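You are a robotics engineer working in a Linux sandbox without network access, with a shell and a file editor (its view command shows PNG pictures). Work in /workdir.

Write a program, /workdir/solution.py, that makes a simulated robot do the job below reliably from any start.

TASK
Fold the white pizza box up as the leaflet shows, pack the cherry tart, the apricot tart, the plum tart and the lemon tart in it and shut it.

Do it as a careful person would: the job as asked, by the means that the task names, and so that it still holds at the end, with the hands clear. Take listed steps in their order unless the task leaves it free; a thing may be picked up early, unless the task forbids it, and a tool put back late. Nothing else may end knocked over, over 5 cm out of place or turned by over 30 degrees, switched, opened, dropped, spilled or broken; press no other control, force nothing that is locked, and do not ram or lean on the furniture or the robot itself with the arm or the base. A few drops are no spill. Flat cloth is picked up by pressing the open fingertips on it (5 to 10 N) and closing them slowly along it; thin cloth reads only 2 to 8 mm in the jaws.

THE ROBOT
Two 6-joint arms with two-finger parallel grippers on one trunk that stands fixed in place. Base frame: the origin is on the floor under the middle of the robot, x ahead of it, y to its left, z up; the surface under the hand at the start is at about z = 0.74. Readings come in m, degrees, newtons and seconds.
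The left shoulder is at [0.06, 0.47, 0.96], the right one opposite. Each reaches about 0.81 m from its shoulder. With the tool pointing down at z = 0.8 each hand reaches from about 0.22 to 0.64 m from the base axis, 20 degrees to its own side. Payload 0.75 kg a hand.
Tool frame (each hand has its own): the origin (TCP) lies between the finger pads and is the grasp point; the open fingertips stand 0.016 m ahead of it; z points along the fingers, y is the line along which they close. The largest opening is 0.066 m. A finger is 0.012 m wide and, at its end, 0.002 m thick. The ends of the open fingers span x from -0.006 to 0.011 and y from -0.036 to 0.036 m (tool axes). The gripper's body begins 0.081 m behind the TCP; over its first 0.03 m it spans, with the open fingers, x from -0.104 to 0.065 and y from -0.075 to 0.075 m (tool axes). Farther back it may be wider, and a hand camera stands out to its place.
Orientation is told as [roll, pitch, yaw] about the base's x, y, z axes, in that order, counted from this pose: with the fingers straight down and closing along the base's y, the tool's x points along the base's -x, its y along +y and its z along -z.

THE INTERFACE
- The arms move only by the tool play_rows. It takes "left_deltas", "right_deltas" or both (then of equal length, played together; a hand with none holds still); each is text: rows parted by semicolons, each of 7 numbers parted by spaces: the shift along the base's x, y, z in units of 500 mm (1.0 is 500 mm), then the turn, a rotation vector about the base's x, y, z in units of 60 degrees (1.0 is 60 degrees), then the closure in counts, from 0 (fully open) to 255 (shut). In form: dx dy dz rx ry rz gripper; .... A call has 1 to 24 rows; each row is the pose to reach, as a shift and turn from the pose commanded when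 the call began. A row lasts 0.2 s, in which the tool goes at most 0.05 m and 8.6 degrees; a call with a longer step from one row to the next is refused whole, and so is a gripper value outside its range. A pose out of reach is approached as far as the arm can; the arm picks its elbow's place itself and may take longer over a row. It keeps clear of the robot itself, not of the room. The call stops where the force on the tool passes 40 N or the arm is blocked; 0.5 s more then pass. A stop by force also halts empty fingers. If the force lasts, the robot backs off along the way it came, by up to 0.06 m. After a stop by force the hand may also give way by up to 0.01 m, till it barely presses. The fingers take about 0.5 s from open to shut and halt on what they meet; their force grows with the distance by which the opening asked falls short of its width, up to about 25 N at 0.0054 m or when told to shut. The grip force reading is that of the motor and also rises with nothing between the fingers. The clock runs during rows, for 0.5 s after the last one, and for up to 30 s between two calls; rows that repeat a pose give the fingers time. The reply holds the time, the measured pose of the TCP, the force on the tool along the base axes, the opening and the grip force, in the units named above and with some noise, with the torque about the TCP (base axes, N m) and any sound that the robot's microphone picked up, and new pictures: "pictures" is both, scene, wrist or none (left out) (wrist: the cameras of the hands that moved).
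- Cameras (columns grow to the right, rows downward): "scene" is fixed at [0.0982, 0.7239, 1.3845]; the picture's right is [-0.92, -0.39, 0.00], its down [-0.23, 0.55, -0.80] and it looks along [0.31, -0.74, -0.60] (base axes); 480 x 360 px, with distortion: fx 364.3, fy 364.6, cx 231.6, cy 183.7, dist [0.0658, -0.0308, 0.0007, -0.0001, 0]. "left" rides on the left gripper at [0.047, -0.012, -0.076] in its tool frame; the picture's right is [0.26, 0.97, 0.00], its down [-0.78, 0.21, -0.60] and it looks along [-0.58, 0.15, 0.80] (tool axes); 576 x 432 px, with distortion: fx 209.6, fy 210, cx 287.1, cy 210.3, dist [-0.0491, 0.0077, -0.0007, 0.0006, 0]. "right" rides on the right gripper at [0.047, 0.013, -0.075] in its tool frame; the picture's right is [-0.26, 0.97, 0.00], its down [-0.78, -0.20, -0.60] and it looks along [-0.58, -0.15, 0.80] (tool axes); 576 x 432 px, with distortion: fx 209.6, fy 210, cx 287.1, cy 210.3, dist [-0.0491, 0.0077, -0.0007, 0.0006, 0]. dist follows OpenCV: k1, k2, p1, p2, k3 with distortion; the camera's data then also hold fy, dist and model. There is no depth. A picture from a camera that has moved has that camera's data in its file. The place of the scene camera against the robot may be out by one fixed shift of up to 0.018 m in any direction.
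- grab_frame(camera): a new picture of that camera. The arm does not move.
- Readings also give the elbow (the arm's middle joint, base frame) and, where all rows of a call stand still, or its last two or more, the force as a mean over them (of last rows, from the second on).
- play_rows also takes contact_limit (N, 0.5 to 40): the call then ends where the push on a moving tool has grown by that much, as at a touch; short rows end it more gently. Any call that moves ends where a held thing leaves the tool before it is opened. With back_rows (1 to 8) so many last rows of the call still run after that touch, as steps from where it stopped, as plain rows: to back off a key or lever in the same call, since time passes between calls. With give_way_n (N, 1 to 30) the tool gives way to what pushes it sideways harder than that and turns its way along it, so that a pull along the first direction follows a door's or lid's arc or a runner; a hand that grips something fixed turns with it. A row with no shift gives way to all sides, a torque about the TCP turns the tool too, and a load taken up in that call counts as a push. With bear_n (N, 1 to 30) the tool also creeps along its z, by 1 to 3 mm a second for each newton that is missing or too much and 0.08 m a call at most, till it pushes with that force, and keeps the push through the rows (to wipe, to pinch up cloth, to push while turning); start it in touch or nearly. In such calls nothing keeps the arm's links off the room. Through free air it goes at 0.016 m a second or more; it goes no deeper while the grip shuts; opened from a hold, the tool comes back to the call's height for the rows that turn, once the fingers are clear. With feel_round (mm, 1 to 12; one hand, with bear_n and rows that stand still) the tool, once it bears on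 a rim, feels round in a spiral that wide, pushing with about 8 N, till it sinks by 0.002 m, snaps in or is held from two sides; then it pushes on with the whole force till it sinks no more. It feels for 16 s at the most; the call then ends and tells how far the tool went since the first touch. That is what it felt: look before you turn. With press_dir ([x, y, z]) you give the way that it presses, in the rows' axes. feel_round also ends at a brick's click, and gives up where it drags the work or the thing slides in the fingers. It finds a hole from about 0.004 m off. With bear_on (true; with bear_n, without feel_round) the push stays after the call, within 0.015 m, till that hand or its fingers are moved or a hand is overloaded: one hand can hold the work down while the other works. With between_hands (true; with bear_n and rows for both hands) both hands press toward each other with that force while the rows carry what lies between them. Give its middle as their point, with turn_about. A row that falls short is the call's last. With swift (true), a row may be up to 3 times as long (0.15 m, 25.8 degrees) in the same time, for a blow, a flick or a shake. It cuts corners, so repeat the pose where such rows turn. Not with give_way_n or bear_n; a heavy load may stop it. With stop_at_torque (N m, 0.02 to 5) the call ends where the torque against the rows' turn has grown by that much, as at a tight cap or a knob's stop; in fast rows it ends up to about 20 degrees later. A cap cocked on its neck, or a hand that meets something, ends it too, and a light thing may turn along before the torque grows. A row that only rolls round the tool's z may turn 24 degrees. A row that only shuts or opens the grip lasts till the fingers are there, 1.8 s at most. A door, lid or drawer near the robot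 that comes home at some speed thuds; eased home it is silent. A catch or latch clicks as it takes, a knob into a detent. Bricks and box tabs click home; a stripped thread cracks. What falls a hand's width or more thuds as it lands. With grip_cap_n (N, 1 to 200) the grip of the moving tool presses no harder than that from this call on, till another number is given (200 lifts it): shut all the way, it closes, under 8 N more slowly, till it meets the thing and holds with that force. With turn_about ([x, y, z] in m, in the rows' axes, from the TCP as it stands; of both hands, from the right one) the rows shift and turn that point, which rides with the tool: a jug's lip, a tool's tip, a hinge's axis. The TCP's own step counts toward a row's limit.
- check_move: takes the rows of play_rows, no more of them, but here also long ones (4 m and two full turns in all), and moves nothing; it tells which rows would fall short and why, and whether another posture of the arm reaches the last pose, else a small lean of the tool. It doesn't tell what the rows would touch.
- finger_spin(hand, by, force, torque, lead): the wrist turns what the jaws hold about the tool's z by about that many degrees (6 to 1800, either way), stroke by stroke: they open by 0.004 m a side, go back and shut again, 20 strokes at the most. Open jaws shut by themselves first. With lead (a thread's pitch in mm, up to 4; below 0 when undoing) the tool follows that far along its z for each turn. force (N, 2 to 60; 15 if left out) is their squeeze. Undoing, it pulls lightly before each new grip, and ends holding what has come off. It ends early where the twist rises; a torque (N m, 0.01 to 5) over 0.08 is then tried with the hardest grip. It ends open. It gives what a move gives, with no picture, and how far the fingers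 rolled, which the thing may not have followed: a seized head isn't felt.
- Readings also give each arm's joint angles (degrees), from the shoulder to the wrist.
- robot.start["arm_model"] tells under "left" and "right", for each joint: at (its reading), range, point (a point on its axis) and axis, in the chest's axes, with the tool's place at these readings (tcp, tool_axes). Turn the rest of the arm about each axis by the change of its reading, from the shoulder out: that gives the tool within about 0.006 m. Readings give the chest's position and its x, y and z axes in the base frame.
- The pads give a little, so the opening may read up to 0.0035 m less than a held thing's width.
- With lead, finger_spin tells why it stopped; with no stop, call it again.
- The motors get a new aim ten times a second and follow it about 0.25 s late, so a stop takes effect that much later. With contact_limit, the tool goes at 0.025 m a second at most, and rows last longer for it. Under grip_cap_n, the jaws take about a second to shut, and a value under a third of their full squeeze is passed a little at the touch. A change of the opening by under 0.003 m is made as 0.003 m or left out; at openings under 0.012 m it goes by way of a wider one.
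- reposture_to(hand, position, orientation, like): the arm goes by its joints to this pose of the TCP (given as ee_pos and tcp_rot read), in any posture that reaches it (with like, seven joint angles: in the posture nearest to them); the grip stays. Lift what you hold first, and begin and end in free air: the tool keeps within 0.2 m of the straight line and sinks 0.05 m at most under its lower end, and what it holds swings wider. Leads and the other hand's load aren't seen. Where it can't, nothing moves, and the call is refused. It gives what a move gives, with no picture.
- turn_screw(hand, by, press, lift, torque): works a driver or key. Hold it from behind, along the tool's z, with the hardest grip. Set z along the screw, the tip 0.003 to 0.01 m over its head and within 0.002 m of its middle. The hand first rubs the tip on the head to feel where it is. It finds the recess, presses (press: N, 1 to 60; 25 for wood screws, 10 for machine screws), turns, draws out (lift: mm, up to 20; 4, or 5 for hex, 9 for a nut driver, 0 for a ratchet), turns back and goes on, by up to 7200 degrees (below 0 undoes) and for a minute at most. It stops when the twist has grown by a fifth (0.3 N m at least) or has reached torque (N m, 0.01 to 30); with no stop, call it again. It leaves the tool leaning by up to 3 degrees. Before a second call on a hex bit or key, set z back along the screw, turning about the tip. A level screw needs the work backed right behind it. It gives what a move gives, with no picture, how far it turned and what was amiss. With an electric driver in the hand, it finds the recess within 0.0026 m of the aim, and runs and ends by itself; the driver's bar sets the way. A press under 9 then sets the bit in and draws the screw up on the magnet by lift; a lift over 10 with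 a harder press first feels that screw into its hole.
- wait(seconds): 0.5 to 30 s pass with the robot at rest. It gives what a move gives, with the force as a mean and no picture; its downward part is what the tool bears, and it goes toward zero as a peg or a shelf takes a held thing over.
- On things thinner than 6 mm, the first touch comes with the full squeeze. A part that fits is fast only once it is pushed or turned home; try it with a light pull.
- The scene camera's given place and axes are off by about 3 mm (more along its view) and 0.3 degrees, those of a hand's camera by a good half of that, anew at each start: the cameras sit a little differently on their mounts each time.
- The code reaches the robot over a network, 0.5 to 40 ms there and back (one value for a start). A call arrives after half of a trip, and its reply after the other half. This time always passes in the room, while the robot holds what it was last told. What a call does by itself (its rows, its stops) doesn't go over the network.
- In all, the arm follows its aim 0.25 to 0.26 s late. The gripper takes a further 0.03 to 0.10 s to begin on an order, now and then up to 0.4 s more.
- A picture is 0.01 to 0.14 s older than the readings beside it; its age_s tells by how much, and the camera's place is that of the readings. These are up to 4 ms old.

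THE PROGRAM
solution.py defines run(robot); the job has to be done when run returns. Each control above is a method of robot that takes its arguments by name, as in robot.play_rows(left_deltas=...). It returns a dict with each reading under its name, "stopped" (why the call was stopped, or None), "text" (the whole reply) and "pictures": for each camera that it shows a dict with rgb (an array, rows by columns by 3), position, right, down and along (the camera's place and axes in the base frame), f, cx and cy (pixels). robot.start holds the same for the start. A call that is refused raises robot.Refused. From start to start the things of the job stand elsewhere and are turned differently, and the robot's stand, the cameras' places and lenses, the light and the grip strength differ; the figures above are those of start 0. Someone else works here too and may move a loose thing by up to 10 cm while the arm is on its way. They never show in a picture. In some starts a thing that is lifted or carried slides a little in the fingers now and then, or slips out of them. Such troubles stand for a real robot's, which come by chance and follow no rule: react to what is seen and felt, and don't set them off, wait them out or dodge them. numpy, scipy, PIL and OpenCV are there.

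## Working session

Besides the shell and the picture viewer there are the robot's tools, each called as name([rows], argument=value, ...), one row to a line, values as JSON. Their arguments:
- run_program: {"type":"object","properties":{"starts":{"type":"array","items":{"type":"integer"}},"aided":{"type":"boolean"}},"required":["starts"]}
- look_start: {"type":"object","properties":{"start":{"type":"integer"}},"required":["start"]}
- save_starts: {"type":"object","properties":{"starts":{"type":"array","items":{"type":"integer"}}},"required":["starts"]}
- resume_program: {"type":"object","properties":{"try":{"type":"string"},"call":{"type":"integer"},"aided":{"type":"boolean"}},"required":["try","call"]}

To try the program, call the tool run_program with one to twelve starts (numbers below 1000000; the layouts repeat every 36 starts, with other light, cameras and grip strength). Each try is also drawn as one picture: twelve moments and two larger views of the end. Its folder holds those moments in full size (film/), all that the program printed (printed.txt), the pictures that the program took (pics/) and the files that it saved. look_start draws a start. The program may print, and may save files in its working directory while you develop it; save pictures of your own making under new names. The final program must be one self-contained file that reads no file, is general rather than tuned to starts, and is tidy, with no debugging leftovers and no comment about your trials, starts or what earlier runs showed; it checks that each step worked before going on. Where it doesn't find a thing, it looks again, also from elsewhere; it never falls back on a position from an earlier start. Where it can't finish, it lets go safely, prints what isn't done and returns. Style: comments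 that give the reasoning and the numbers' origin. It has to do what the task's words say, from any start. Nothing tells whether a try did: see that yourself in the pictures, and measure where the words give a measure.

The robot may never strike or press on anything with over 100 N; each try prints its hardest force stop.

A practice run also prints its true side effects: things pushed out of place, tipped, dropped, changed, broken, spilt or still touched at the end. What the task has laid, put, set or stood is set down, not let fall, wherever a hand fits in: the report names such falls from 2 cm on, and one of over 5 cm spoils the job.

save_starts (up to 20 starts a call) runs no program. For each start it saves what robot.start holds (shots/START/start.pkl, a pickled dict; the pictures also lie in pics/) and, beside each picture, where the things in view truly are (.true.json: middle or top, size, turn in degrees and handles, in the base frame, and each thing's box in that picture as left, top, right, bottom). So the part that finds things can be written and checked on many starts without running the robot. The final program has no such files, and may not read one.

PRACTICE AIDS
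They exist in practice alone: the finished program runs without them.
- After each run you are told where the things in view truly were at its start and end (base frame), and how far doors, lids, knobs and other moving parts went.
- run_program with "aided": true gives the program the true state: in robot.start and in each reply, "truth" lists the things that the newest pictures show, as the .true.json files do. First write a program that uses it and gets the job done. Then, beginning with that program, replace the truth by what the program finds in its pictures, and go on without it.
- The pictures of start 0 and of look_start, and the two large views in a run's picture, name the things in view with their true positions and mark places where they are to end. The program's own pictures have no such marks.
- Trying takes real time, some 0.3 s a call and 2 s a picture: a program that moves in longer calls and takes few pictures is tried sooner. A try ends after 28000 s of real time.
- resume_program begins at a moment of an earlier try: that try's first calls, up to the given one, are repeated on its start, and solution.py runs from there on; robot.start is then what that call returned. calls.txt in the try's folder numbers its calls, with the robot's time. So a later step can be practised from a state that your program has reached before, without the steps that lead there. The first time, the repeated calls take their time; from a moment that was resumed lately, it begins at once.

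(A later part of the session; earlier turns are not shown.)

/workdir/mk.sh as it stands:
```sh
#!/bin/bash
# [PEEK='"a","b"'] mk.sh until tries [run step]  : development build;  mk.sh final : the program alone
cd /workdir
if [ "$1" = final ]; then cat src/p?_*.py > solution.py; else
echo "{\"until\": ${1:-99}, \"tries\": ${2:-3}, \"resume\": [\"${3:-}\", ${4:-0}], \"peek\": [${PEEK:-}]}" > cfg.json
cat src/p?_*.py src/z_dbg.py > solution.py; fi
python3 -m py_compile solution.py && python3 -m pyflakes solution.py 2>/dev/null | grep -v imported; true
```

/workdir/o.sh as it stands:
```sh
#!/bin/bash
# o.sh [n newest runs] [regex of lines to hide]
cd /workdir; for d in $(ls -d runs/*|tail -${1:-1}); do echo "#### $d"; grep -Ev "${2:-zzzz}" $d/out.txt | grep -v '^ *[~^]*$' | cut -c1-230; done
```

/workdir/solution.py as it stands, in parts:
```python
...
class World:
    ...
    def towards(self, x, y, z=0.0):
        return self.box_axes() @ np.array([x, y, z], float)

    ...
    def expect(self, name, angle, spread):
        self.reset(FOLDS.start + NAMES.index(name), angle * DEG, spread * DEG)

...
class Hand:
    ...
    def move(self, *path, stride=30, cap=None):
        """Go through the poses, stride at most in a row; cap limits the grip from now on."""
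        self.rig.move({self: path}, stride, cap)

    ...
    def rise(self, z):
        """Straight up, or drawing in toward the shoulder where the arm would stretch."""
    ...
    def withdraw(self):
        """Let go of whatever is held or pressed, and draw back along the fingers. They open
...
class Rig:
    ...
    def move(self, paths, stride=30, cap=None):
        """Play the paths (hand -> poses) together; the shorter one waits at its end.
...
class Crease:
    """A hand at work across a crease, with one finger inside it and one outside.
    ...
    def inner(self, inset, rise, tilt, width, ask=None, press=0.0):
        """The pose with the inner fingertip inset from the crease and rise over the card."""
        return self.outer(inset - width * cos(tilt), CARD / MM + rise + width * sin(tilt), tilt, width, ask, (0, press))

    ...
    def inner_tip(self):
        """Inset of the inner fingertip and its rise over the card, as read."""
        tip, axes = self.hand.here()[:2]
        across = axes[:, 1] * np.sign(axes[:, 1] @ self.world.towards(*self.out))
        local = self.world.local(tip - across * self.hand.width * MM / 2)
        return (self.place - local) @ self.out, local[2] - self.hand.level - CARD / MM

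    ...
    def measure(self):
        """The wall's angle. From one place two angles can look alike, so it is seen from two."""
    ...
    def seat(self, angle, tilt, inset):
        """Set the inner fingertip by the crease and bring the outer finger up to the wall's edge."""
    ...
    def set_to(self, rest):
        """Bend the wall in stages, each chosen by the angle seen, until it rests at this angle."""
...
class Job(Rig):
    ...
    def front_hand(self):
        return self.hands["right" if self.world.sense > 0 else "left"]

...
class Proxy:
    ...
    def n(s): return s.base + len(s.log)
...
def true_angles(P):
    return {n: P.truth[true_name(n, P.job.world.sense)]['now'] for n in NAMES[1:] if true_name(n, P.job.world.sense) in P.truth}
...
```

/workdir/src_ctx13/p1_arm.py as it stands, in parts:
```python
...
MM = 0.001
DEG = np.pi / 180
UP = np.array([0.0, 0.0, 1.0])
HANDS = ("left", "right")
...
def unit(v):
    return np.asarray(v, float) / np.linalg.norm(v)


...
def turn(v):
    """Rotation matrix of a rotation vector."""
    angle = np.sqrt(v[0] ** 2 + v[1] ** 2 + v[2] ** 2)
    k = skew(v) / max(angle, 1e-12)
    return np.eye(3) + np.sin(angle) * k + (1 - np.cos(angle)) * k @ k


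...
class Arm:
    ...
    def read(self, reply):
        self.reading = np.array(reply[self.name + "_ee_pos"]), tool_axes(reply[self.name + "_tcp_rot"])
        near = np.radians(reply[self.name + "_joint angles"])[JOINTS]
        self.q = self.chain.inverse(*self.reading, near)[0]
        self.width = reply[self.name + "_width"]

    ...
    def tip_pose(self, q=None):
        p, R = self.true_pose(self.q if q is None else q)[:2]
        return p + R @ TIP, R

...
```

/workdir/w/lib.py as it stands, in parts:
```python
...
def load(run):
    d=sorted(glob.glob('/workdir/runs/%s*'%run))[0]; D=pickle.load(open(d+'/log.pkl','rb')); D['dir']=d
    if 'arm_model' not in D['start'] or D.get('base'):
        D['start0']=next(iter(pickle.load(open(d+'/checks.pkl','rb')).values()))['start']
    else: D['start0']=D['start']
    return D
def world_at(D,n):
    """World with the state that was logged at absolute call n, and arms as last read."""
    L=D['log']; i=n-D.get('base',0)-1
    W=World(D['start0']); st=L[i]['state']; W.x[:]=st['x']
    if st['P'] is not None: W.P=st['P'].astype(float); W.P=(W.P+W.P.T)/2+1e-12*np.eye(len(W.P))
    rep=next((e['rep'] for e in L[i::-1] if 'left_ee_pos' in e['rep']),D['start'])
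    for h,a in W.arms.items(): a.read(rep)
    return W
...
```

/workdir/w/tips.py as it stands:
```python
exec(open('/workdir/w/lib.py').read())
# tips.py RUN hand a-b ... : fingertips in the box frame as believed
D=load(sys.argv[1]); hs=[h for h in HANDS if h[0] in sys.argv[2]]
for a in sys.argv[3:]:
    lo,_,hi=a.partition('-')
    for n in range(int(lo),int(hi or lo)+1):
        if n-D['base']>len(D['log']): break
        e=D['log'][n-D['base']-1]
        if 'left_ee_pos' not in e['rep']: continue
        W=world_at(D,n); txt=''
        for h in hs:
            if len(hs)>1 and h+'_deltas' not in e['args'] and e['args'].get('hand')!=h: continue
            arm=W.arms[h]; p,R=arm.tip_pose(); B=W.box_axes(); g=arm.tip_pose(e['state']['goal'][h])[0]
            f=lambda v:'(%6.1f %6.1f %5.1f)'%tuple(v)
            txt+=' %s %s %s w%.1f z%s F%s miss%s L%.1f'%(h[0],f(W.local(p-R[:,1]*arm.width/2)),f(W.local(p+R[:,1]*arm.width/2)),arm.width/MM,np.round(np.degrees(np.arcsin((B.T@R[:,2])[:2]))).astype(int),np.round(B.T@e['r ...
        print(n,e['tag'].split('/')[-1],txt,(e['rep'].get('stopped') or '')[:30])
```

```bash
cd /workdir && cat > w/drags.py <<'EOF'
exec(open('/workdir/w/lib.py').read())
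# drags.py RUN... : per drag, how far the fingertips went and how far the spot under them went
for run in sys.argv[1:]:
    D=load(run); L=D['log']; txt=run+' maxgrip %.0f'%max(max(e['rep'].get('left_finger_force',0),e['rep'].get('right_finger_force',0)) for e in L)
    obs=[i for i,e in enumerate(L) if e['tag']=='centre/observe']
    for a,b in zip(obs,obs[1:]):
        if b-a>3 and 'scene' in L[b]['rep']['pictures'] and len(txt)<200:
            B=lambda i:next(t for t in L[i]['rep']['truth'] if t['name']=='white pizza box')
            try: b0=next(t for k in (a,a-1) for t in L[k]['rep']['truth'] if t['name']=='white pizza box'); b1=B(b)
            except StopIteration: continue
            txt+=' |'
            for h in HANDS:
                p0,p1=(world_at(D,D['base']+i+1).arms[h].tip_pose()[0] for i in (a+2,b-2))
                rel=turn(UP*(b1['yaw']-b0['yaw'])*DEG)@(p0-b0['centre']); went=(np.array(b1['centre'])+rel-p0)[:2]; d=(p1-p0)[:2]
                txt+=' %.0f/%.0f'%(went@unit(d)/MM,np.linalg.norm(d)/MM)
    print(txt)
EOF
python3 w/drags.py 101_start7 102_start5 103_start10 104_start25 105_start1 106_start11 106_start25 106_start17; python3 w/tips.py 106_start17 lr 86-91 227-238 | cut -c1-250
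```

```text
101_start7 maxgrip 33 | 69/87 59/75 | 13/16 13/17 | 10/10 4/9 | 7/10 21/35 | 22/30 14/18
102_start5 maxgrip 34 | 170/207 63/72 | 28/37 8/12 | 9/16 0/7 | 13/16 18/23 | 16/29 8/11
103_start10 maxgrip 31 | 18/18 28/71 | -1/6 19/39 | 4/4 8/19 | 2/2 8/12 | 6/6 6/10 | 15/28 6/9
104_start25 maxgrip 34 | 31/66 9/13 | 11/35 1/4 | 15/20 2/3 | 15/19 15/27 | 4/7 4/12 | 2/2 2/8 | 6/7 14/21 | 2/2 4/8 | 0/2 0/3
105_start1 maxgrip 34 | 124/146 124/150 | 18/20 17/22 | 11/17 2/6 | 19/24 16/21 | 61/79 60/69 | 18/32 14/17 | 13/20 13/14
106_start11 maxgrip 34 | 219/221 94/96 | 57/70 57/67 | 18/29 13/15 | 24/32 18/18
106_start25 maxgrip 33 | 93/111 57/66 | 20/20 13/15 | 53/73 52/72 | 10/18 10/18 | 20/26 21/24
106_start17 maxgrip 22 | 19/22 37/53 | 1/6 10/16 | 5/10 23/60 | 1/8 6/36 | 0/6 5/29 | 1/7 11/19 | 1/5 4/10 | 3/11 15/17 | 5/15 20/45 | 2/9 4/26 | 1/9 12/18 | -7/13 33/60 | 2/17 4/28 | 2/14 4/22 | 2/13 4/17
87 centre  l (  -4.3  207.9  15.7) (   4.7  221.5  15.7) w16.3 z[12 -8] F[ 0 -1 -1] miss[ 0.2 -0.3  0.9] L0.0 r (   6.2 -119.9  15.1) (  -6.4 -110.7  15.1) w15.6 z[6 8] F[1 0 0] miss[-0.1 -0.3  0.3] L0.0 
88 centre  l (  -2.5  216.3   4.4) (  -2.5  216.3   4.4) w0.0 z[12 -8] F[-9  5 12] miss[-2.5  1.3  1.6] L0.0 r (  -1.6 -117.6   4.0) (  -1.6 -117.6   4.0) w0.0 z[5 8] F[-8 -9 16] miss[-1.6 -2.6  1.2] L0.0 
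89 centre  l (  20.0  217.4   4.7) (  20.0  217.4   4.7) w0.0 z[12 -8] F[ 7 -3  8] miss[2.8 2.5 0.3] L0.0 r (  51.1 -115.0   3.8) (  51.1 -115.0   3.8) w0.0 z[5 7] F[-7  1 11] miss[-3.4  1.8 -0.2] L0.0 
90 centre  l (  20.4  218.0 103.7) (  20.4  218.0 103.7) w0.0 z[12 -8] F[10 -7 -1] miss[ 0.4  0.6 -0.9] L0.0 r (  50.2 -114.2 103.0) (  50.2 -114.2 103.0) w0.0 z[5 7] F[-1 -1 -3] miss[-0.8  0.9 -0.8] L0.0 
228 fly  l (   0.1  215.4 108.5) (   0.1  215.4 108.5) w0.0 z[13 -7] F[ 0  0 -8] miss[5.9 5.9 4.3] L0.0 
229 fly  r (  -0.3 -114.6 111.7) (  -0.3 -114.6 111.7) w0.0 z[ 9 12] F[ 9 10 -4] miss[-34.8   6.3   6.8] L0.9 
230 centre  l (   0.0  214.4  61.4) (   0.0  214.4  61.4) w0.0 z[13 -8] F[ 1 -1  0] miss[ 0.  -0.6  1.4] L0.0 r (  -1.9 -115.0  59.3) (  -1.9 -115.0  59.3) w0.0 z[ 8 12] F[-1  1 -2] miss[-1.9 -0.  -1.7] L0.9 
233 centre  l (  -1.3  215.9  15.5) (  -1.3  215.9  15.5) w0.0 z[13 -7] F[1 0 0] miss[-1.3  0.9  0.7] L0.0 r (  -1.9 -115.7  14.1) (  -1.9 -115.7  14.1) w0.0 z[ 9 12] F[-2 -2 -2] miss[-1.9 -0.7 -1.6] L0.9 
234 centre  l (  -3.2  217.5   3.9) (  -3.2  217.5   3.9) w0.0 z[12 -7] F[-13  10  11] miss[-3.2  2.5  1.1] L0.0 r (  -3.6 -118.3   4.1) (  -3.6 -118.3   4.1) w0.0 z[ 9 11] F[-10  -9  19] miss[-3.6 -3.3  0.3] L0.9 
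235 centre  l (  -9.5  211.8   4.3) (  -9.5  211.8   4.3) w0.0 z[12 -7] F[-8  8  7] miss[-0.7  1.1  0.4] L0.0 r (  32.4 -119.4   4.9) (  32.4 -119.4   4.9) w0.0 z[ 9 11] F[-6  0  5] miss[-1.2  2.9  0.8] L0.9 
236 centre  l (  -7.9  212.6 103.8) (  -7.9  212.6 103.8) w0.0 z[12 -7] F[ 5 -3 -1] miss[ 1.5  0.8 -0.5] L0.0 r (  32.6 -119.1 105.1) (  32.6 -119.1 105.1) w0.0 z[ 9 11] F[-1  0 -2] miss[0.2 0.3 0.3] L0.9 
```

```bash
cd /workdir && cat > w/x1.py <<'EOF'

def angle_now(self):
    h=self.hand; pic=PROXY.grab_frame(camera=h.name); A=true_angles(PROXY); b=PROXY.truth['white pizza box']
    F=PROXY.last[h.name+'_wrist_force']
    return 'A%.1f w%.1f f%.0f F%s in%.1f,%.1f box %.0f %.0f'%(A.get(self.name,-99),h.width,PROXY.last[h.name+'_finger_force'],np.round(F).astype(int),*self.inner_tip(),*np.array(b['centre'][:2])/MM)
TRIALS=iter([(29,2.2,(12,14,17,20,23,23)),(29,2.0,(12,15,19,22,22,22)),(33,2.2,(12,14,17,20,23,23)),(25,2.2,(11,12,14,17,20,22))]*3)
def bite(self, angle, farthest=52):
    press,dip,caps=next(TRIALS); print('TRIAL',press,dip,caps)
    hand, start = self.hand, -dip / self.length / DEG
    inset, span = self.seat(angle, start, -2)
    self.world.expect(self.name, angle + 24, 14)
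    hand.move(self.inner(inset, 0, start, span, span, press), stride=6)
    for tilt,cap in zip((start,6,11,16,21,28),caps):
        hand.move(*[self.inner(self.inner_tip()[0], 0, tilt, hand.width, 0, press)]*(2 if tilt==start else 1), stride=6, cap=cap)
        print('   ',PROXY.n(),round(tilt),cap,angle_now(self))
        if hand.width<span-8: return hand.withdraw()
    hand.withdraw(); self.measure(); raise SystemError
Crease.bite=bite
EOF
./mk.sh 4 1 106_start17 3; cat w/x1.py >> solution.py
```

```text
(no output)
```

resume_program(try="106_start17", call=105, aided=true)

```text
start 17: the program ran to its end; ended at 317 s after 140 calls; force stops 6, the hardest at 46 N; side effects: none; picture: runs/107_start17/film.png
truly, at the start (base frame, m): white pizza box middle [0.372, -0.104, 0.741], turned -12.0 degrees; cherry tart middle [0.541, 0.301, 0.751], turned 111.0 degrees; white pizza box inside top [0.372, -0.103, 0.743], turned -12.0 degrees; apricot tart middle [0.298, -0.385, 0.751], turned 17.0 degrees; plum tart middle [0.218, 0.31, 0.751], turned 177.0 degrees; lemon tart middle [0.55, -0.266, 0.751], turned 175.0 degrees; white pizza box lid middle [0.422, 0.127, 0.741], turned to 0.0 degrees (shut 90.0, open 0.0); white pizza box left lid wing middle [0.319, 0.152, 0.741], turned to 0.0 degrees (shut 90.0, open 0.0); white pizza box lid flap middle [0.445, 0.235, 0.741], turned to 0.0 degrees (shut 90.0, open 0.0); white pizza box back wall middle [0.397, 0.014, 0.741], turned to -0.0 degrees (shut 90.0, open 0.0); white pizza box right lid wing middle [0.526, 0.107, 0.741], turned to 0.0 degrees (shut 90.0, open 0.0); white pizza box left back ear middle [0.285, 0.037, 0.741], turned to 0.0 degrees (shut 90.0, open 0.0);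 white pizza box front wall middle [0.346, -0.223, 0.741], turned to -0.0 degrees (shut 90.0, open 0.0); white pizza box right back ear middle [0.51, -0.011, 0.741], turned to 0.0 degrees (shut 90.0, open 0.0); white pizza box wall top middle [0.341, -0.249, 0.741], turned to -0.0 degrees (shut 90.0, open 0.0); white pizza box left side middle [0.259, -0.08, 0.741], turned to 0.0 degrees (shut 90.0, open 0.0)
truly, at the end (base frame, m): white pizza box middle [0.395, -0.104, 0.741], turned -11.0 degrees; cherry tart middle [0.538, 0.394, 0.751], turned 121.0 degrees; white pizza box inside top [0.395, -0.102, 0.743], turned -11.0 degrees; apricot tart middle [0.364, -0.468, 0.751], turned -3.0 degrees; plum tart middle [0.349, 0.413, 0.751], turned 166.0 degrees; lemon tart middle [0.593, -0.314, 0.751], turned 167.0 degrees; white pizza box right front ear middle [0.485, -0.246, 0.745], turned to 0.3 degrees (shut 90.0, open 0.0); white pizza box right side middle [0.508, -0.126, 0.745], turned to 8.3 degrees (shut 90.0, open 0.0); white pizza box front wall middle [0.372, -0.223, 0.742], turned to 0.1 degrees (shut 90.0, open 0.0); white pizza box wall top middle [0.367, -0.25, 0.742], turned to 0.5 degrees (shut 90.0, open 0.0); white pizza box inner wall middle [0.362, -0.276, 0.742], turned to -0.0 degrees (shut 90.0, open 0.0); white pizza box right back ear middle [0.53, -0.008, 0.745], turned to 0.1 degrees (shut 90.0, open 0.0); pizza box leaflet middle [0.719, -0.076, 0.873], turned -88.0 degrees; white pizza box back wall middle [0.417, 0.015, 0.741], turned to 0.0 degrees (shut 90.0, open 0.0); white pizza box left front ear middle [0.258, -0.203, 0.742], turned to 0.1 degrees (shut 90.0, open 0.0); white pizza box left side middle [0.281, -0.082, 0.742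], turned to 0.1 degrees (shut 90.0, open 0.0)
truly, parts that move: white pizza box lid turns from 90 (shut) to 0 (open) degrees: 0 at the start, 0 to 0.1 on the way, 0.1 at the end; white pizza box left lid wing turns from 90 (shut) to 0 (open) degrees: 0 at the start, 0 to 0.2 on the way, 0.2 at the end; white pizza box lid flap turns from 90 (shut) to 0 (open) degrees: 0 at the start, 0 to 0.1 on the way, 0.1 at the end; white pizza box back wall turns from 90 (shut) to 0 (open) degrees: -0 at the start, -0.1 to -0 on the way, 0 at the end; white pizza box right lid wing turns from 90 (shut) to 0 (open) degrees: 0 at the start, 0 to 0.1 on the way, 0.1 at the end; white pizza box left back ear turns from 90 (shut) to 0 (open) degrees: 0 at the start, 0 to 0.1 on the way, 0.1 at the end; white pizza box front wall turns from 90 (shut) to 0 (open) degrees: -0 at the start, -0.1 to 0.2 on the way, 0.1 at the end; white pizza box right back ear turns from 90 (shut) to 0 (open) degrees: 0 at the start, 0 to 0.1 on the way, 0.1 at the end
```

```bash
cd /workdir && ./o.sh 1 'Trace|File|^    [a-z]' | head -70
```

```text
#### runs/107_start17
== STEP 3 raising the sides call 105 t134 real 0 level 0.0 0.0 
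111   measure/observe rr q0.99 box 409 -113 -7.8 err -0.8 -1.7 0.2 play 0.09
TRIAL 29 2.2 (12, 14, 17, 20, 23, 23)
115 STOPPED ['set_to', 'bite'] stopped in row 6 (right hand): the force on the tool passed its limit at 40 N (the readings are from after the
While bending the side+: stopped in row 6 (right hand): the force on the tool passed its limit at 40 N (the readings are from after the stop); the commanded pose is now the measured one.
123   measure/observe rr q0.99 box 409 -113 -7.9 err -1.3 -2.5 0.1 side+=0.4~1(0.4) play 0.13
TRIAL 29 2.0 (12, 15, 19, 22, 22, 22)
127 STOPPED ['set_to', 'bite'] stopped in row 6 (right hand): the force on the tool passed its limit at 43 N (the readings are from after the
While bending the side+: stopped in row 6 (right hand): the force on the tool passed its limit at 43 N (the readings are from after the stop); the commanded pose is now the measured one.
135   measure/observe rr q0.99 box 408 -111 -8.3 err -0.2 -2.3 -0.3 side+=0.2~1(0.1) play 0.15
TRIAL 33 2.2 (12, 14, 17, 20, 23, 23)
139 STOPPED ['set_to', 'bite'] stopped in row 7 (right hand): the force on the tool passed its limit at 46 N (the readings are from after the
While bending the side+: stopped in row 7 (right hand): the force on the tool passed its limit at 46 N (the readings are from after the stop); the commanded pose is now the measured one.
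147   measure/observe rr q0.99 box 406 -110 -8.7 err 0.0 -2.3 -0.7 side+=0.6~1(0.1) play 0.13
TRIAL 25 2.2 (11, 12, 14, 17, 20, 22)
    152 -3 11 A0.2 w44.8 f9 F[-1  1 22] in-0.6,-1.4 box 404 -107
    154 6 12 A8.6 w44.8 f11 F[ 1  0 24] in-0.3,-0.6 box 404 -107
    156 11 14 A0.1 w20.5 f1 F[-2  2 27] in-4.6,-0.8 box 407 -108
164   measure/observe rr q0.99 box 401 -109 -9.7 err 0.1 -2.1 -0.7 side+=0.8~1(0.1) play 0.13
TRIAL 29 2.2 (12, 14, 17, 20, 23, 23)
168 STOPPED ['set_to', 'bite'] stopped in row 6 (right hand): the force on the tool passed its limit at 42 N (the readings are from after the
While bending the side+: stopped in row 6 (right hand): the force on the tool passed its limit at 42 N (the readings are from after the stop); the commanded pose is now the measured one.
176   measure/observe rr q0.99 box 398 -108 -10.2 err -0.6 -1.7 -0.2 side+=0.7~1(0.0) play 0.09
TRIAL 29 2.0 (12, 15, 19, 22, 22, 22)
180 STOPPED ['set_to', 'bite'] stopped in row 6 (right hand): the force on the tool passed its limit at 40 N (the readings are from after the
While bending the side+: stopped in row 6 (right hand): the force on the tool passed its limit at 40 N (the readings are from after the stop); the commanded pose is now the measured one.
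188   measure/observe rr q0.99 box 396 -106 -10.6 err 0.3 -2.4 -0.6 side+=0.6~1(0.2) play 0.08
TRIAL 33 2.2 (12, 14, 17, 20, 23, 23)
192 STOPPED ['set_to', 'bite'] stopped in row 7 (right hand): the force on the tool passed its limit at 41 N (the readings are from after the
While bending the side+: stopped in row 7 (right hand): the force on the tool passed its limit at 41 N (the readings are from after the stop); the commanded pose is now the measured one.
200   measure/observe rr q0.99 box 394 -105 -11.1 err -0.4 -2.2 -0.1 side+=0.3~1(0.1) play 0.09
TRIAL 25 2.2 (11, 12, 14, 17, 20, 22)
    205 -3 11 A0.1 w46.0 f10 F[ 3  1 23] in0.9,-1.3 box 392 -102
    207 6 12 A8.4 w46.0 f11 F[ 3  2 24] in1.1,-0.9 box 392 -102
    209 11 14 A13.0 w45.6 f13 F[ 7  3 24] in1.4,-0.6 box 392 -102
    211 16 17 A17.5 w45.6 f16 F[ 7  3 23] in1.5,-0.5 box 392 -102
213 STOPPED ['set_to', 'bite'] stopped in row 3 (right hand): the held thing left the tool; the commanded pose is now the measured one
    214 21 20 A1.5 w0.0 f21 F[-15  -4  23] in-9.3,-0.5 box 400 -107
222   measure/observe rr q0.99 box 400 -109 -10.1 err -0.5 -1.6 -0.1 side+=2.0~1(1.7) play 0.06
TRIAL 29 2.2 (12, 14, 17, 20, 23, 23)
    227 -3 12 A1.7 w45.2 f10 F[10  6 27] in0.4,-1.6 box 398 -106
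    229 6 14 A10.2 w45.2 f13 F[ 7  4 27] in0.7,-1.0 box 398 -106
    231 11 17 A15.2 w45.2 f16 F[-4 -3 25] in1.0,-0.9 box 398 -106
    233 16 20 A19.9 w45.2 f16 F[ 6  4 28] in1.7,-0.6 box 398 -106
    235 21 23 A25.0 w44.8 f21 F[ 3  3 29] in1.7,-0.4 box 398 -106
    237 28 23 A32.2 w44.5 f20 F[-2  0 31] in2.3,-0.1 box 398 -106
245   measure/observe rr q0.98 box 395 -106 -11.1 err -0.3 -2.0 -0.1 side+=8.3~1(8.3) play 0.08
    Crease(self.front_hand, named("side", s), -78 if s > 0 else -70).set_to(74)
SystemError
```

```bash
cd /workdir && python3 - <<'EOF'
s=open('w/x1.py').read()
s=s[:s.index('TRIALS=')]+'''
TRIALS=iter([(19,2.2,9,(11,13,16,16)),(19,2.2,12,(11,14,17,16)),(22,2.2,12,(11,14,18,17))]*9)
def bite(self, angle, farthest=52):
    press,dip,H,caps=next(TRIALS); print('TRIAL',self.name,press,dip,H,caps)
    hand, start = self.hand, -dip / self.length / DEG
    inset, span = self.seat(angle, start, -2)
    self.world.expect(self.name, angle + 10, 14)
    hand.move(self.inner(inset, 0, start, span, span, press), stride=6)
    out=self.world.towards(*self.out)
    for tilt,cap in zip((start,9,18,28),caps):
        p=self.inner(self.inner_tip()[0] if tilt==start else inset, 0, tilt, hand.width, 0, press)
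        if tilt!=start: p=p._replace(push=p.push-out*H)
        hand.move(*[p]*(2 if tilt==start else 1), stride=6, cap=cap)
        if tilt==start: inset=self.inner_tip()[0]
        print('   ',PROXY.n(),round(tilt),cap,angle_now(self))
        if hand.width<span-8: return hand.withdraw()
    hand.withdraw(); self.measure(); raise KeyError
Crease.bite=bite
def steps(self):
    def go(h,n,a):
        try: Crease(h,n,a).set_to(74)
        except KeyError: h.rise(100)
    for k in range(3): yield 'x',None
    yield 'far',lambda:go(self.front_hand,'side+',-78)
    yield 'near',lambda:go(self.front_hand,'side-',-70)
    yield 'inner',lambda:go(self.front_hand,'inner',0)
    yield 'park',self.front_hand.park
    yield 'flap',lambda:go(self.lid_hand,'flap',0)
    yield 'wing-',lambda:go(self.lid_hand,'wing-',260)
    yield 'wing+',lambda:go(self.lid_hand,'wing+',260)
Job.steps=steps
'''
open('w/x2.py','w').write(s)
EOF
./mk.sh 99 1 106_start17 3; cat w/x2.py >> solution.py
```

```text
(no output)
```

resume_program(try="106_start17", call=105, aided=true)

```text
start 17: the program ran to its end; ended at 348 s after 168 calls; force stops 0; side effects: none; picture: runs/108_start17/film.png
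truly, at the start (base frame, m): white pizza box middle [0.372, -0.104, 0.741], turned -12.0 degrees; cherry tart middle [0.541, 0.301, 0.751], turned 111.0 degrees; white pizza box inside top [0.372, -0.103, 0.743], turned -12.0 degrees; apricot tart middle [0.298, -0.385, 0.751], turned 17.0 degrees; plum tart middle [0.218, 0.31, 0.751], turned 177.0 degrees; lemon tart middle [0.55, -0.266, 0.751], turned 175.0 degrees; white pizza box lid middle [0.422, 0.127, 0.741], turned to 0.0 degrees (shut 90.0, open 0.0); white pizza box left lid wing middle [0.319, 0.152, 0.741], turned to 0.0 degrees (shut 90.0, open 0.0); white pizza box lid flap middle [0.445, 0.235, 0.741], turned to 0.0 degrees (shut 90.0, open 0.0); white pizza box back wall middle [0.397, 0.014, 0.741], turned to -0.0 degrees (shut 90.0, open 0.0); white pizza box right lid wing middle [0.526, 0.107, 0.741], turned to 0.0 degrees (shut 90.0, open 0.0); white pizza box left back ear middle [0.285, 0.037, 0.741], turned to 0.0 degrees (shut 90.0, open 0.0); white pizza box front wall middle [0.346, -0.223, 0.741], turned to -0.0 degrees (shut 90.0, open 0.0); white pizza box right back ear middle [0.51, -0.011, 0.741], turned to 0.0 degrees (shut 90.0, open 0.0); white pizza box wall top middle [0.341, -0.249, 0.741], turned to -0.0 degrees (shut 90.0, open 0.0); white pizza box left side middle [0.259, -0.08, 0.741], turned to 0.0 degrees (shut 90.0, open 0.0)
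truly, at the end (base frame, m): white pizza box middle [0.426, -0.119, 0.742], turned -7.0 degrees; cherry tart middle [0.538, 0.394, 0.751], turned 121.0 degrees; white pizza box inside top [0.427, -0.117, 0.743], turned -7.0 degrees; apricot tart middle [0.364, -0.468, 0.751], turned -3.0 degrees; plum tart middle [0.349, 0.413, 0.751], turned 166.0 degrees; lemon tart middle [0.593, -0.314, 0.751], turned 167.0 degrees; white pizza box lid middle [0.456, 0.116, 0.741], turned to 0.0 degrees (shut 90.0, open 0.0); white pizza box lid flap middle [0.469, 0.226, 0.745], turned to 9.4 degrees (shut 90.0, open 0.0); white pizza box right lid wing middle [0.561, 0.106, 0.742], turned to 0.2 degrees (shut 90.0, open 0.0); white pizza box left lid wing middle [0.351, 0.132, 0.745], turned to 9.4 degrees (shut 90.0, open 0.0); white pizza box back wall middle [0.441, 0.001, 0.742], turned to -0.0 degrees (shut 90.0, open 0.0); white pizza box right back ear middle [0.555, -0.013, 0.747], turned to -0.0 degrees (shut 90.0, open 0.0); white pizza box left back ear middle [0.327, 0.015, 0.745], turned to 0.1 degrees (shut 90.0, open 0.0); white pizza box right side middle [0.541, -0.133, 0.747], turned to 13.6 degrees (shut 90.0, open 0.0); white pizza box left side middle [0.312, -0.104, 0.745], turned to 9.4 degrees (shut 90.0, open 0.0); white pizza box inner wall middle [0.405, -0.292, 0.745], turned to 7.3 degrees (shut 90.0, open 0.0)
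truly, parts that move: white pizza box lid turns from 90 (shut) to 0 (open) degrees: 0 at the start, 0 to 0.1 on the way, 0 at the end; white pizza box left lid wing turns from 90 (shut) to 0 (open) degrees: 0 at the start, 0 to 30.3 on the way, 9.4 at the end; white pizza box lid flap turns from 90 (shut) to 0 (open) degrees: 0 at the start, 0 to 30.2 on the way, 9.4 at the end; white pizza box back wall turns from 90 (shut) to 0 (open) degrees: -0 at the start, -0.1 to -0 on the way, -0 at the end; white pizza box right lid wing turns from 90 (shut) to 0 (open) degrees: 0 at the start, 0 to 0.2 on the way, 0.2 at the end; white pizza box left back ear turns from 90 (shut) to 0 (open) degrees: 0 at the start, 0 to 0.1 on the way, 0.1 at the end; white pizza box front wall turns from 90 (shut) to 0 (open) degrees: -0 at the start, -0.2 to 0.3 on the way, -0 at the end; white pizza box right back ear turns from 90 (shut) to 0 (open) degrees: 0 at the start, 0 to 0 on the way, -0 at the end
```

```bash
cd /workdir && ./o.sh 1 'Trace|File|^    [a-z]|^While bend|== STEP' | cut -c1-140 | head -90
```

```text
#### runs/108_start17
110   measure/observe rr q0.99 box 409 -113 -7.8 err -1.1 -1.6 0.2 play 0.08
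TRIAL side+ 19 2.2 9 (11, 13, 16, 16)
    115 -3 11 A0.0 w46.4 f9 F[ 9  5 17] in-1.0,-0.8 box 410 -110
    117 9 13 A10.4 w45.2 f13 F[ 5 -1 19] in2.5,-0.1 box 407 -110
    119 18 16 A19.3 w44.8 f15 F[ 6 -2 23] in2.8,0.5 box 407 -110
    121 28 16 A5.4 w0.0 f21 F[-7 -5 15] in-8.0,0.3 box 415 -113
129   measure/observe rr q0.99 box 414 -115 -6.3 err -1.5 -1.9 -0.3 side+=5.7~1(5.5) play 0.12
TRIAL side+ 19 2.2 12 (11, 14, 17, 16)
    134 -3 11 A6.4 w46.4 f10 F[ 6  5 17] in0.3,-1.0 box 414 -112
    136 9 14 A17.1 w45.2 f12 F[11  1 23] in4.9,-0.6 box 409 -112
    138 18 17 A26.3 w44.8 f16 F[ 0 -5 23] in6.1,-0.1 box 408 -112
    140 28 16 A37.0 w44.1 f16 F[ 3  0 29] in5.9,0.6 box 408 -112
148   measure/observe rr q0.97 box 406 -113 -7.3 err -1.2 -2.2 -0.3 side+=13.8~1(13.6) play 0.15
154   measure/observe rr q0.97 box 405 -115 -7.1 err -1.9 -3.6 -0.1 play 0.17
TRIAL side- 22 2.2 12 (11, 14, 18, 17)
    159 -3 11 A0.1 w46.0 f10 F[-1 -1 21] in0.2,-0.6 box 408 -110
    161 9 14 A11.1 w45.6 f13 F[-12  -1  22] in1.9,-0.4 box 410 -110
    163 18 18 A19.7 w45.6 f16 F[-18  -8  20] in3.3,-0.0 box 411 -110
    165 28 17 A29.8 w44.5 f16 F[-12   0  22] in3.0,0.7 box 411 -110
173   measure/observe rr q0.97 box 412 -112 -7.0 err -1.6 -3.2 -0.0 side-=10.5~1(9.4) play 0.15
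179   measure/observe rr q0.96 box 414 -112 -7.0 err 0.4 -2.7 -0.0 play 0.27
TRIAL inner 19 2.2 9 (11, 13, 16, 16)
    184 -3 11 A0.6 w45.2 f10 F[ 1  1 19] in-1.5,-0.2 box 414 -110
    186 9 13 A10.8 w44.8 f12 F[ 1 -5 20] in-0.9,-0.3 box 415 -110
    188 18 16 A17.1 w43.3 f15 F[ -6 -10  16] in-1.2,0.5 box 415 -109
    190 28 16 A26.9 w42.9 f15 F[-11 -15  18] in-1.0,0.1 box 415 -109
198   measure/observe rr q0.97 box 417 -107 -6.8 err 1.4 -2.1 0.2 inner=4.6~1(7.3) play 0.34
205   measure/observe ll q1.00 box 418 -109 -6.8 err 1.6 -3.5 0.2 play 0.09
TRIAL flap 19 2.2 12 (11, 14, 17, 16)
    210 -3 11 A0.1 w38.8 f10 F[ 7 -3 20] in-0.3,0.1 box 416 -106
    212 9 14 A11.7 w38.4 f12 F[ 6  4 17] in4.1,0.6 box 416 -110
    214 18 17 A20.6 w37.6 f15 F[ 4  4 19] in3.8,0.7 box 416 -110
    216 28 16 A30.2 w37.2 f16 F[-4 13 18] in4.0,1.2 box 416 -110
224   measure/observe ll q0.99 box 418 -120 -7.2 err 1.6 -3.6 -0.2 flap=9.6~1(9.4) play 0.11
230   measure/observe ll q1.00 box 416 -118 -7.3 err 0.3 -1.8 -0.3 play 0.06
TRIAL wing- 22 2.2 12 (11, 14, 18, 17)
    235 -3 11 A0.3 w38.0 f10 F[-1  2 18] in-1.1,-0.3 box 417 -116
    237 9 14 A11.6 w36.9 f12 F[-2 -7 19] in3.0,-0.2 box 420 -118
    239 18 18 A0.1 w0.0 f13 F[ 1 -2  4] in-6.7,0.1 box 419 -115
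247   measure/observe ll q1.00 box 419 -117 -6.8 err -0.2 -1.8 0.2 wing-=-0.9~1(0.1) play 0.08
TRIAL wing- 19 2.2 9 (11, 13, 16, 16)
    252 -3 11 A0.2 w39.5 f10 F[ 4 -4 17] in0.2,-0.2 box 420 -115
    254 9 13 A12.1 w38.8 f12 F[-5  0 19] in1.5,-0.5 box 421 -116
    256 18 16 A20.7 w37.6 f15 F[-16   9  16] in1.7,-0.0 box 423 -116
    258 28 16 A30.3 w37.2 f15 F[-12   5  18] in2.6,0.2 box 424 -116
266   measure/observe ll q1.00 box 426 -121 -7.3 err -0.5 -1.6 -0.3 wing-=8.6~1(9.4) play 0.09
While wing+: a pose is out of the left hand's reach.
GAVE UP
```

```bash
cd /workdir && ls && wc -l src/*.py && cat mk.sh && cat w/x2.py
```

```text
__pycache__
cfg.json
mk.sh
o.sh
pics
runs
shots
solution.py
src
src_ctx10
src_ctx12
src_ctx13
src_ctx9
src_ok096
src_ok101
start0
w
   186 src/p1_arm.py
   127 src/p2_box.py
   510 src/p3_see.py
   317 src/p4_move.py
   338 src/p5_fold.py
   511 src/p6_job.py
    91 src/z_dbg.py
  2080 total
#!/bin/bash
# [PEEK='"a","b"'] mk.sh until tries [run step]  : development build;  mk.sh final : the program alone
cd /workdir
if [ "$1" = final ]; then cat src/p?_*.py > solution.py; else
echo "{\"until\": ${1:-99}, \"tries\": ${2:-3}, \"resume\": [\"${3:-}\", ${4:-0}], \"peek\": [${PEEK:-}]}" > cfg.json
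cat src/p?_*.py src/z_dbg.py > solution.py; fi
python3 -m py_compile solution.py && python3 -m pyflakes solution.py 2>/dev/null | grep -v imported; true

def angle_now(self):
    h=self.hand; pic=PROXY.grab_frame(camera=h.name); A=true_angles(PROXY); b=PROXY.truth['white pizza box']
    F=PROXY.last[h.name+'_wrist_force']
    return 'A%.1f w%.1f f%.0f F%s in%.1f,%.1f box %.0f %.0f'%(A.get(self.name,-99),h.width,PROXY.last[h.name+'_finger_force'],np.round(F).astype(int),*self.inner_tip(),*np.array(b['centre'][:2])/MM)

TRIALS=iter([(19,2.2,9,(11,13,16,16)),(19,2.2,12,(11,14,17,16)),(22,2.2,12,(11,14,18,17))]*9)
def bite(self, angle, farthest=52):
    press,dip,H,caps=next(TRIALS); print('TRIAL',self.name,press,dip,H,caps)
    hand, start = self.hand, -dip / self.length / DEG
    inset, span = self.seat(angle, start, -2)
    self.world.expect(self.name, angle + 10, 14)
    hand.move(self.inner(inset, 0, start, span, span, press), stride=6)
    out=self.world.towards(*self.out)
    for tilt,cap in zip((start,9,18,28),caps):
        p=self.inner(self.inner_tip()[0] if tilt==start else inset, 0, tilt, hand.width, 0, press)
        if tilt!=start: p=p._replace(push=p.push-out*H)
        hand.move(*[p]*(2 if tilt==start else 1), stride=6, cap=cap)
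        if tilt==start: inset=self.inner_tip()[0]
        print('   ',PROXY.n(),round(tilt),cap,angle_now(self))
        if hand.width<span-8: return hand.withdraw()
    hand.withdraw(); self.measure(); raise KeyError
Crease.bite=bite
def steps(self):
    def go(h,n,a):
        try: Crease(h,n,a).set_to(74)
        except KeyError: h.rise(100)
    for k in range(3): yield 'x',None
    yield 'far',lambda:go(self.front_hand,'side+',-78)
    yield 'near',lambda:go(self.front_hand,'side-',-70)
    yield 'inner',lambda:go(self.front_hand,'inner',0)
    yield 'park',self.front_hand.park
    yield 'flap',lambda:go(self.lid_hand,'flap',0)
    yield 'wing-',lambda:go(self.lid_hand,'wing-',260)
    yield 'wing+',lambda:go(self.lid_hand,'wing+',260)
Job.steps=steps
```

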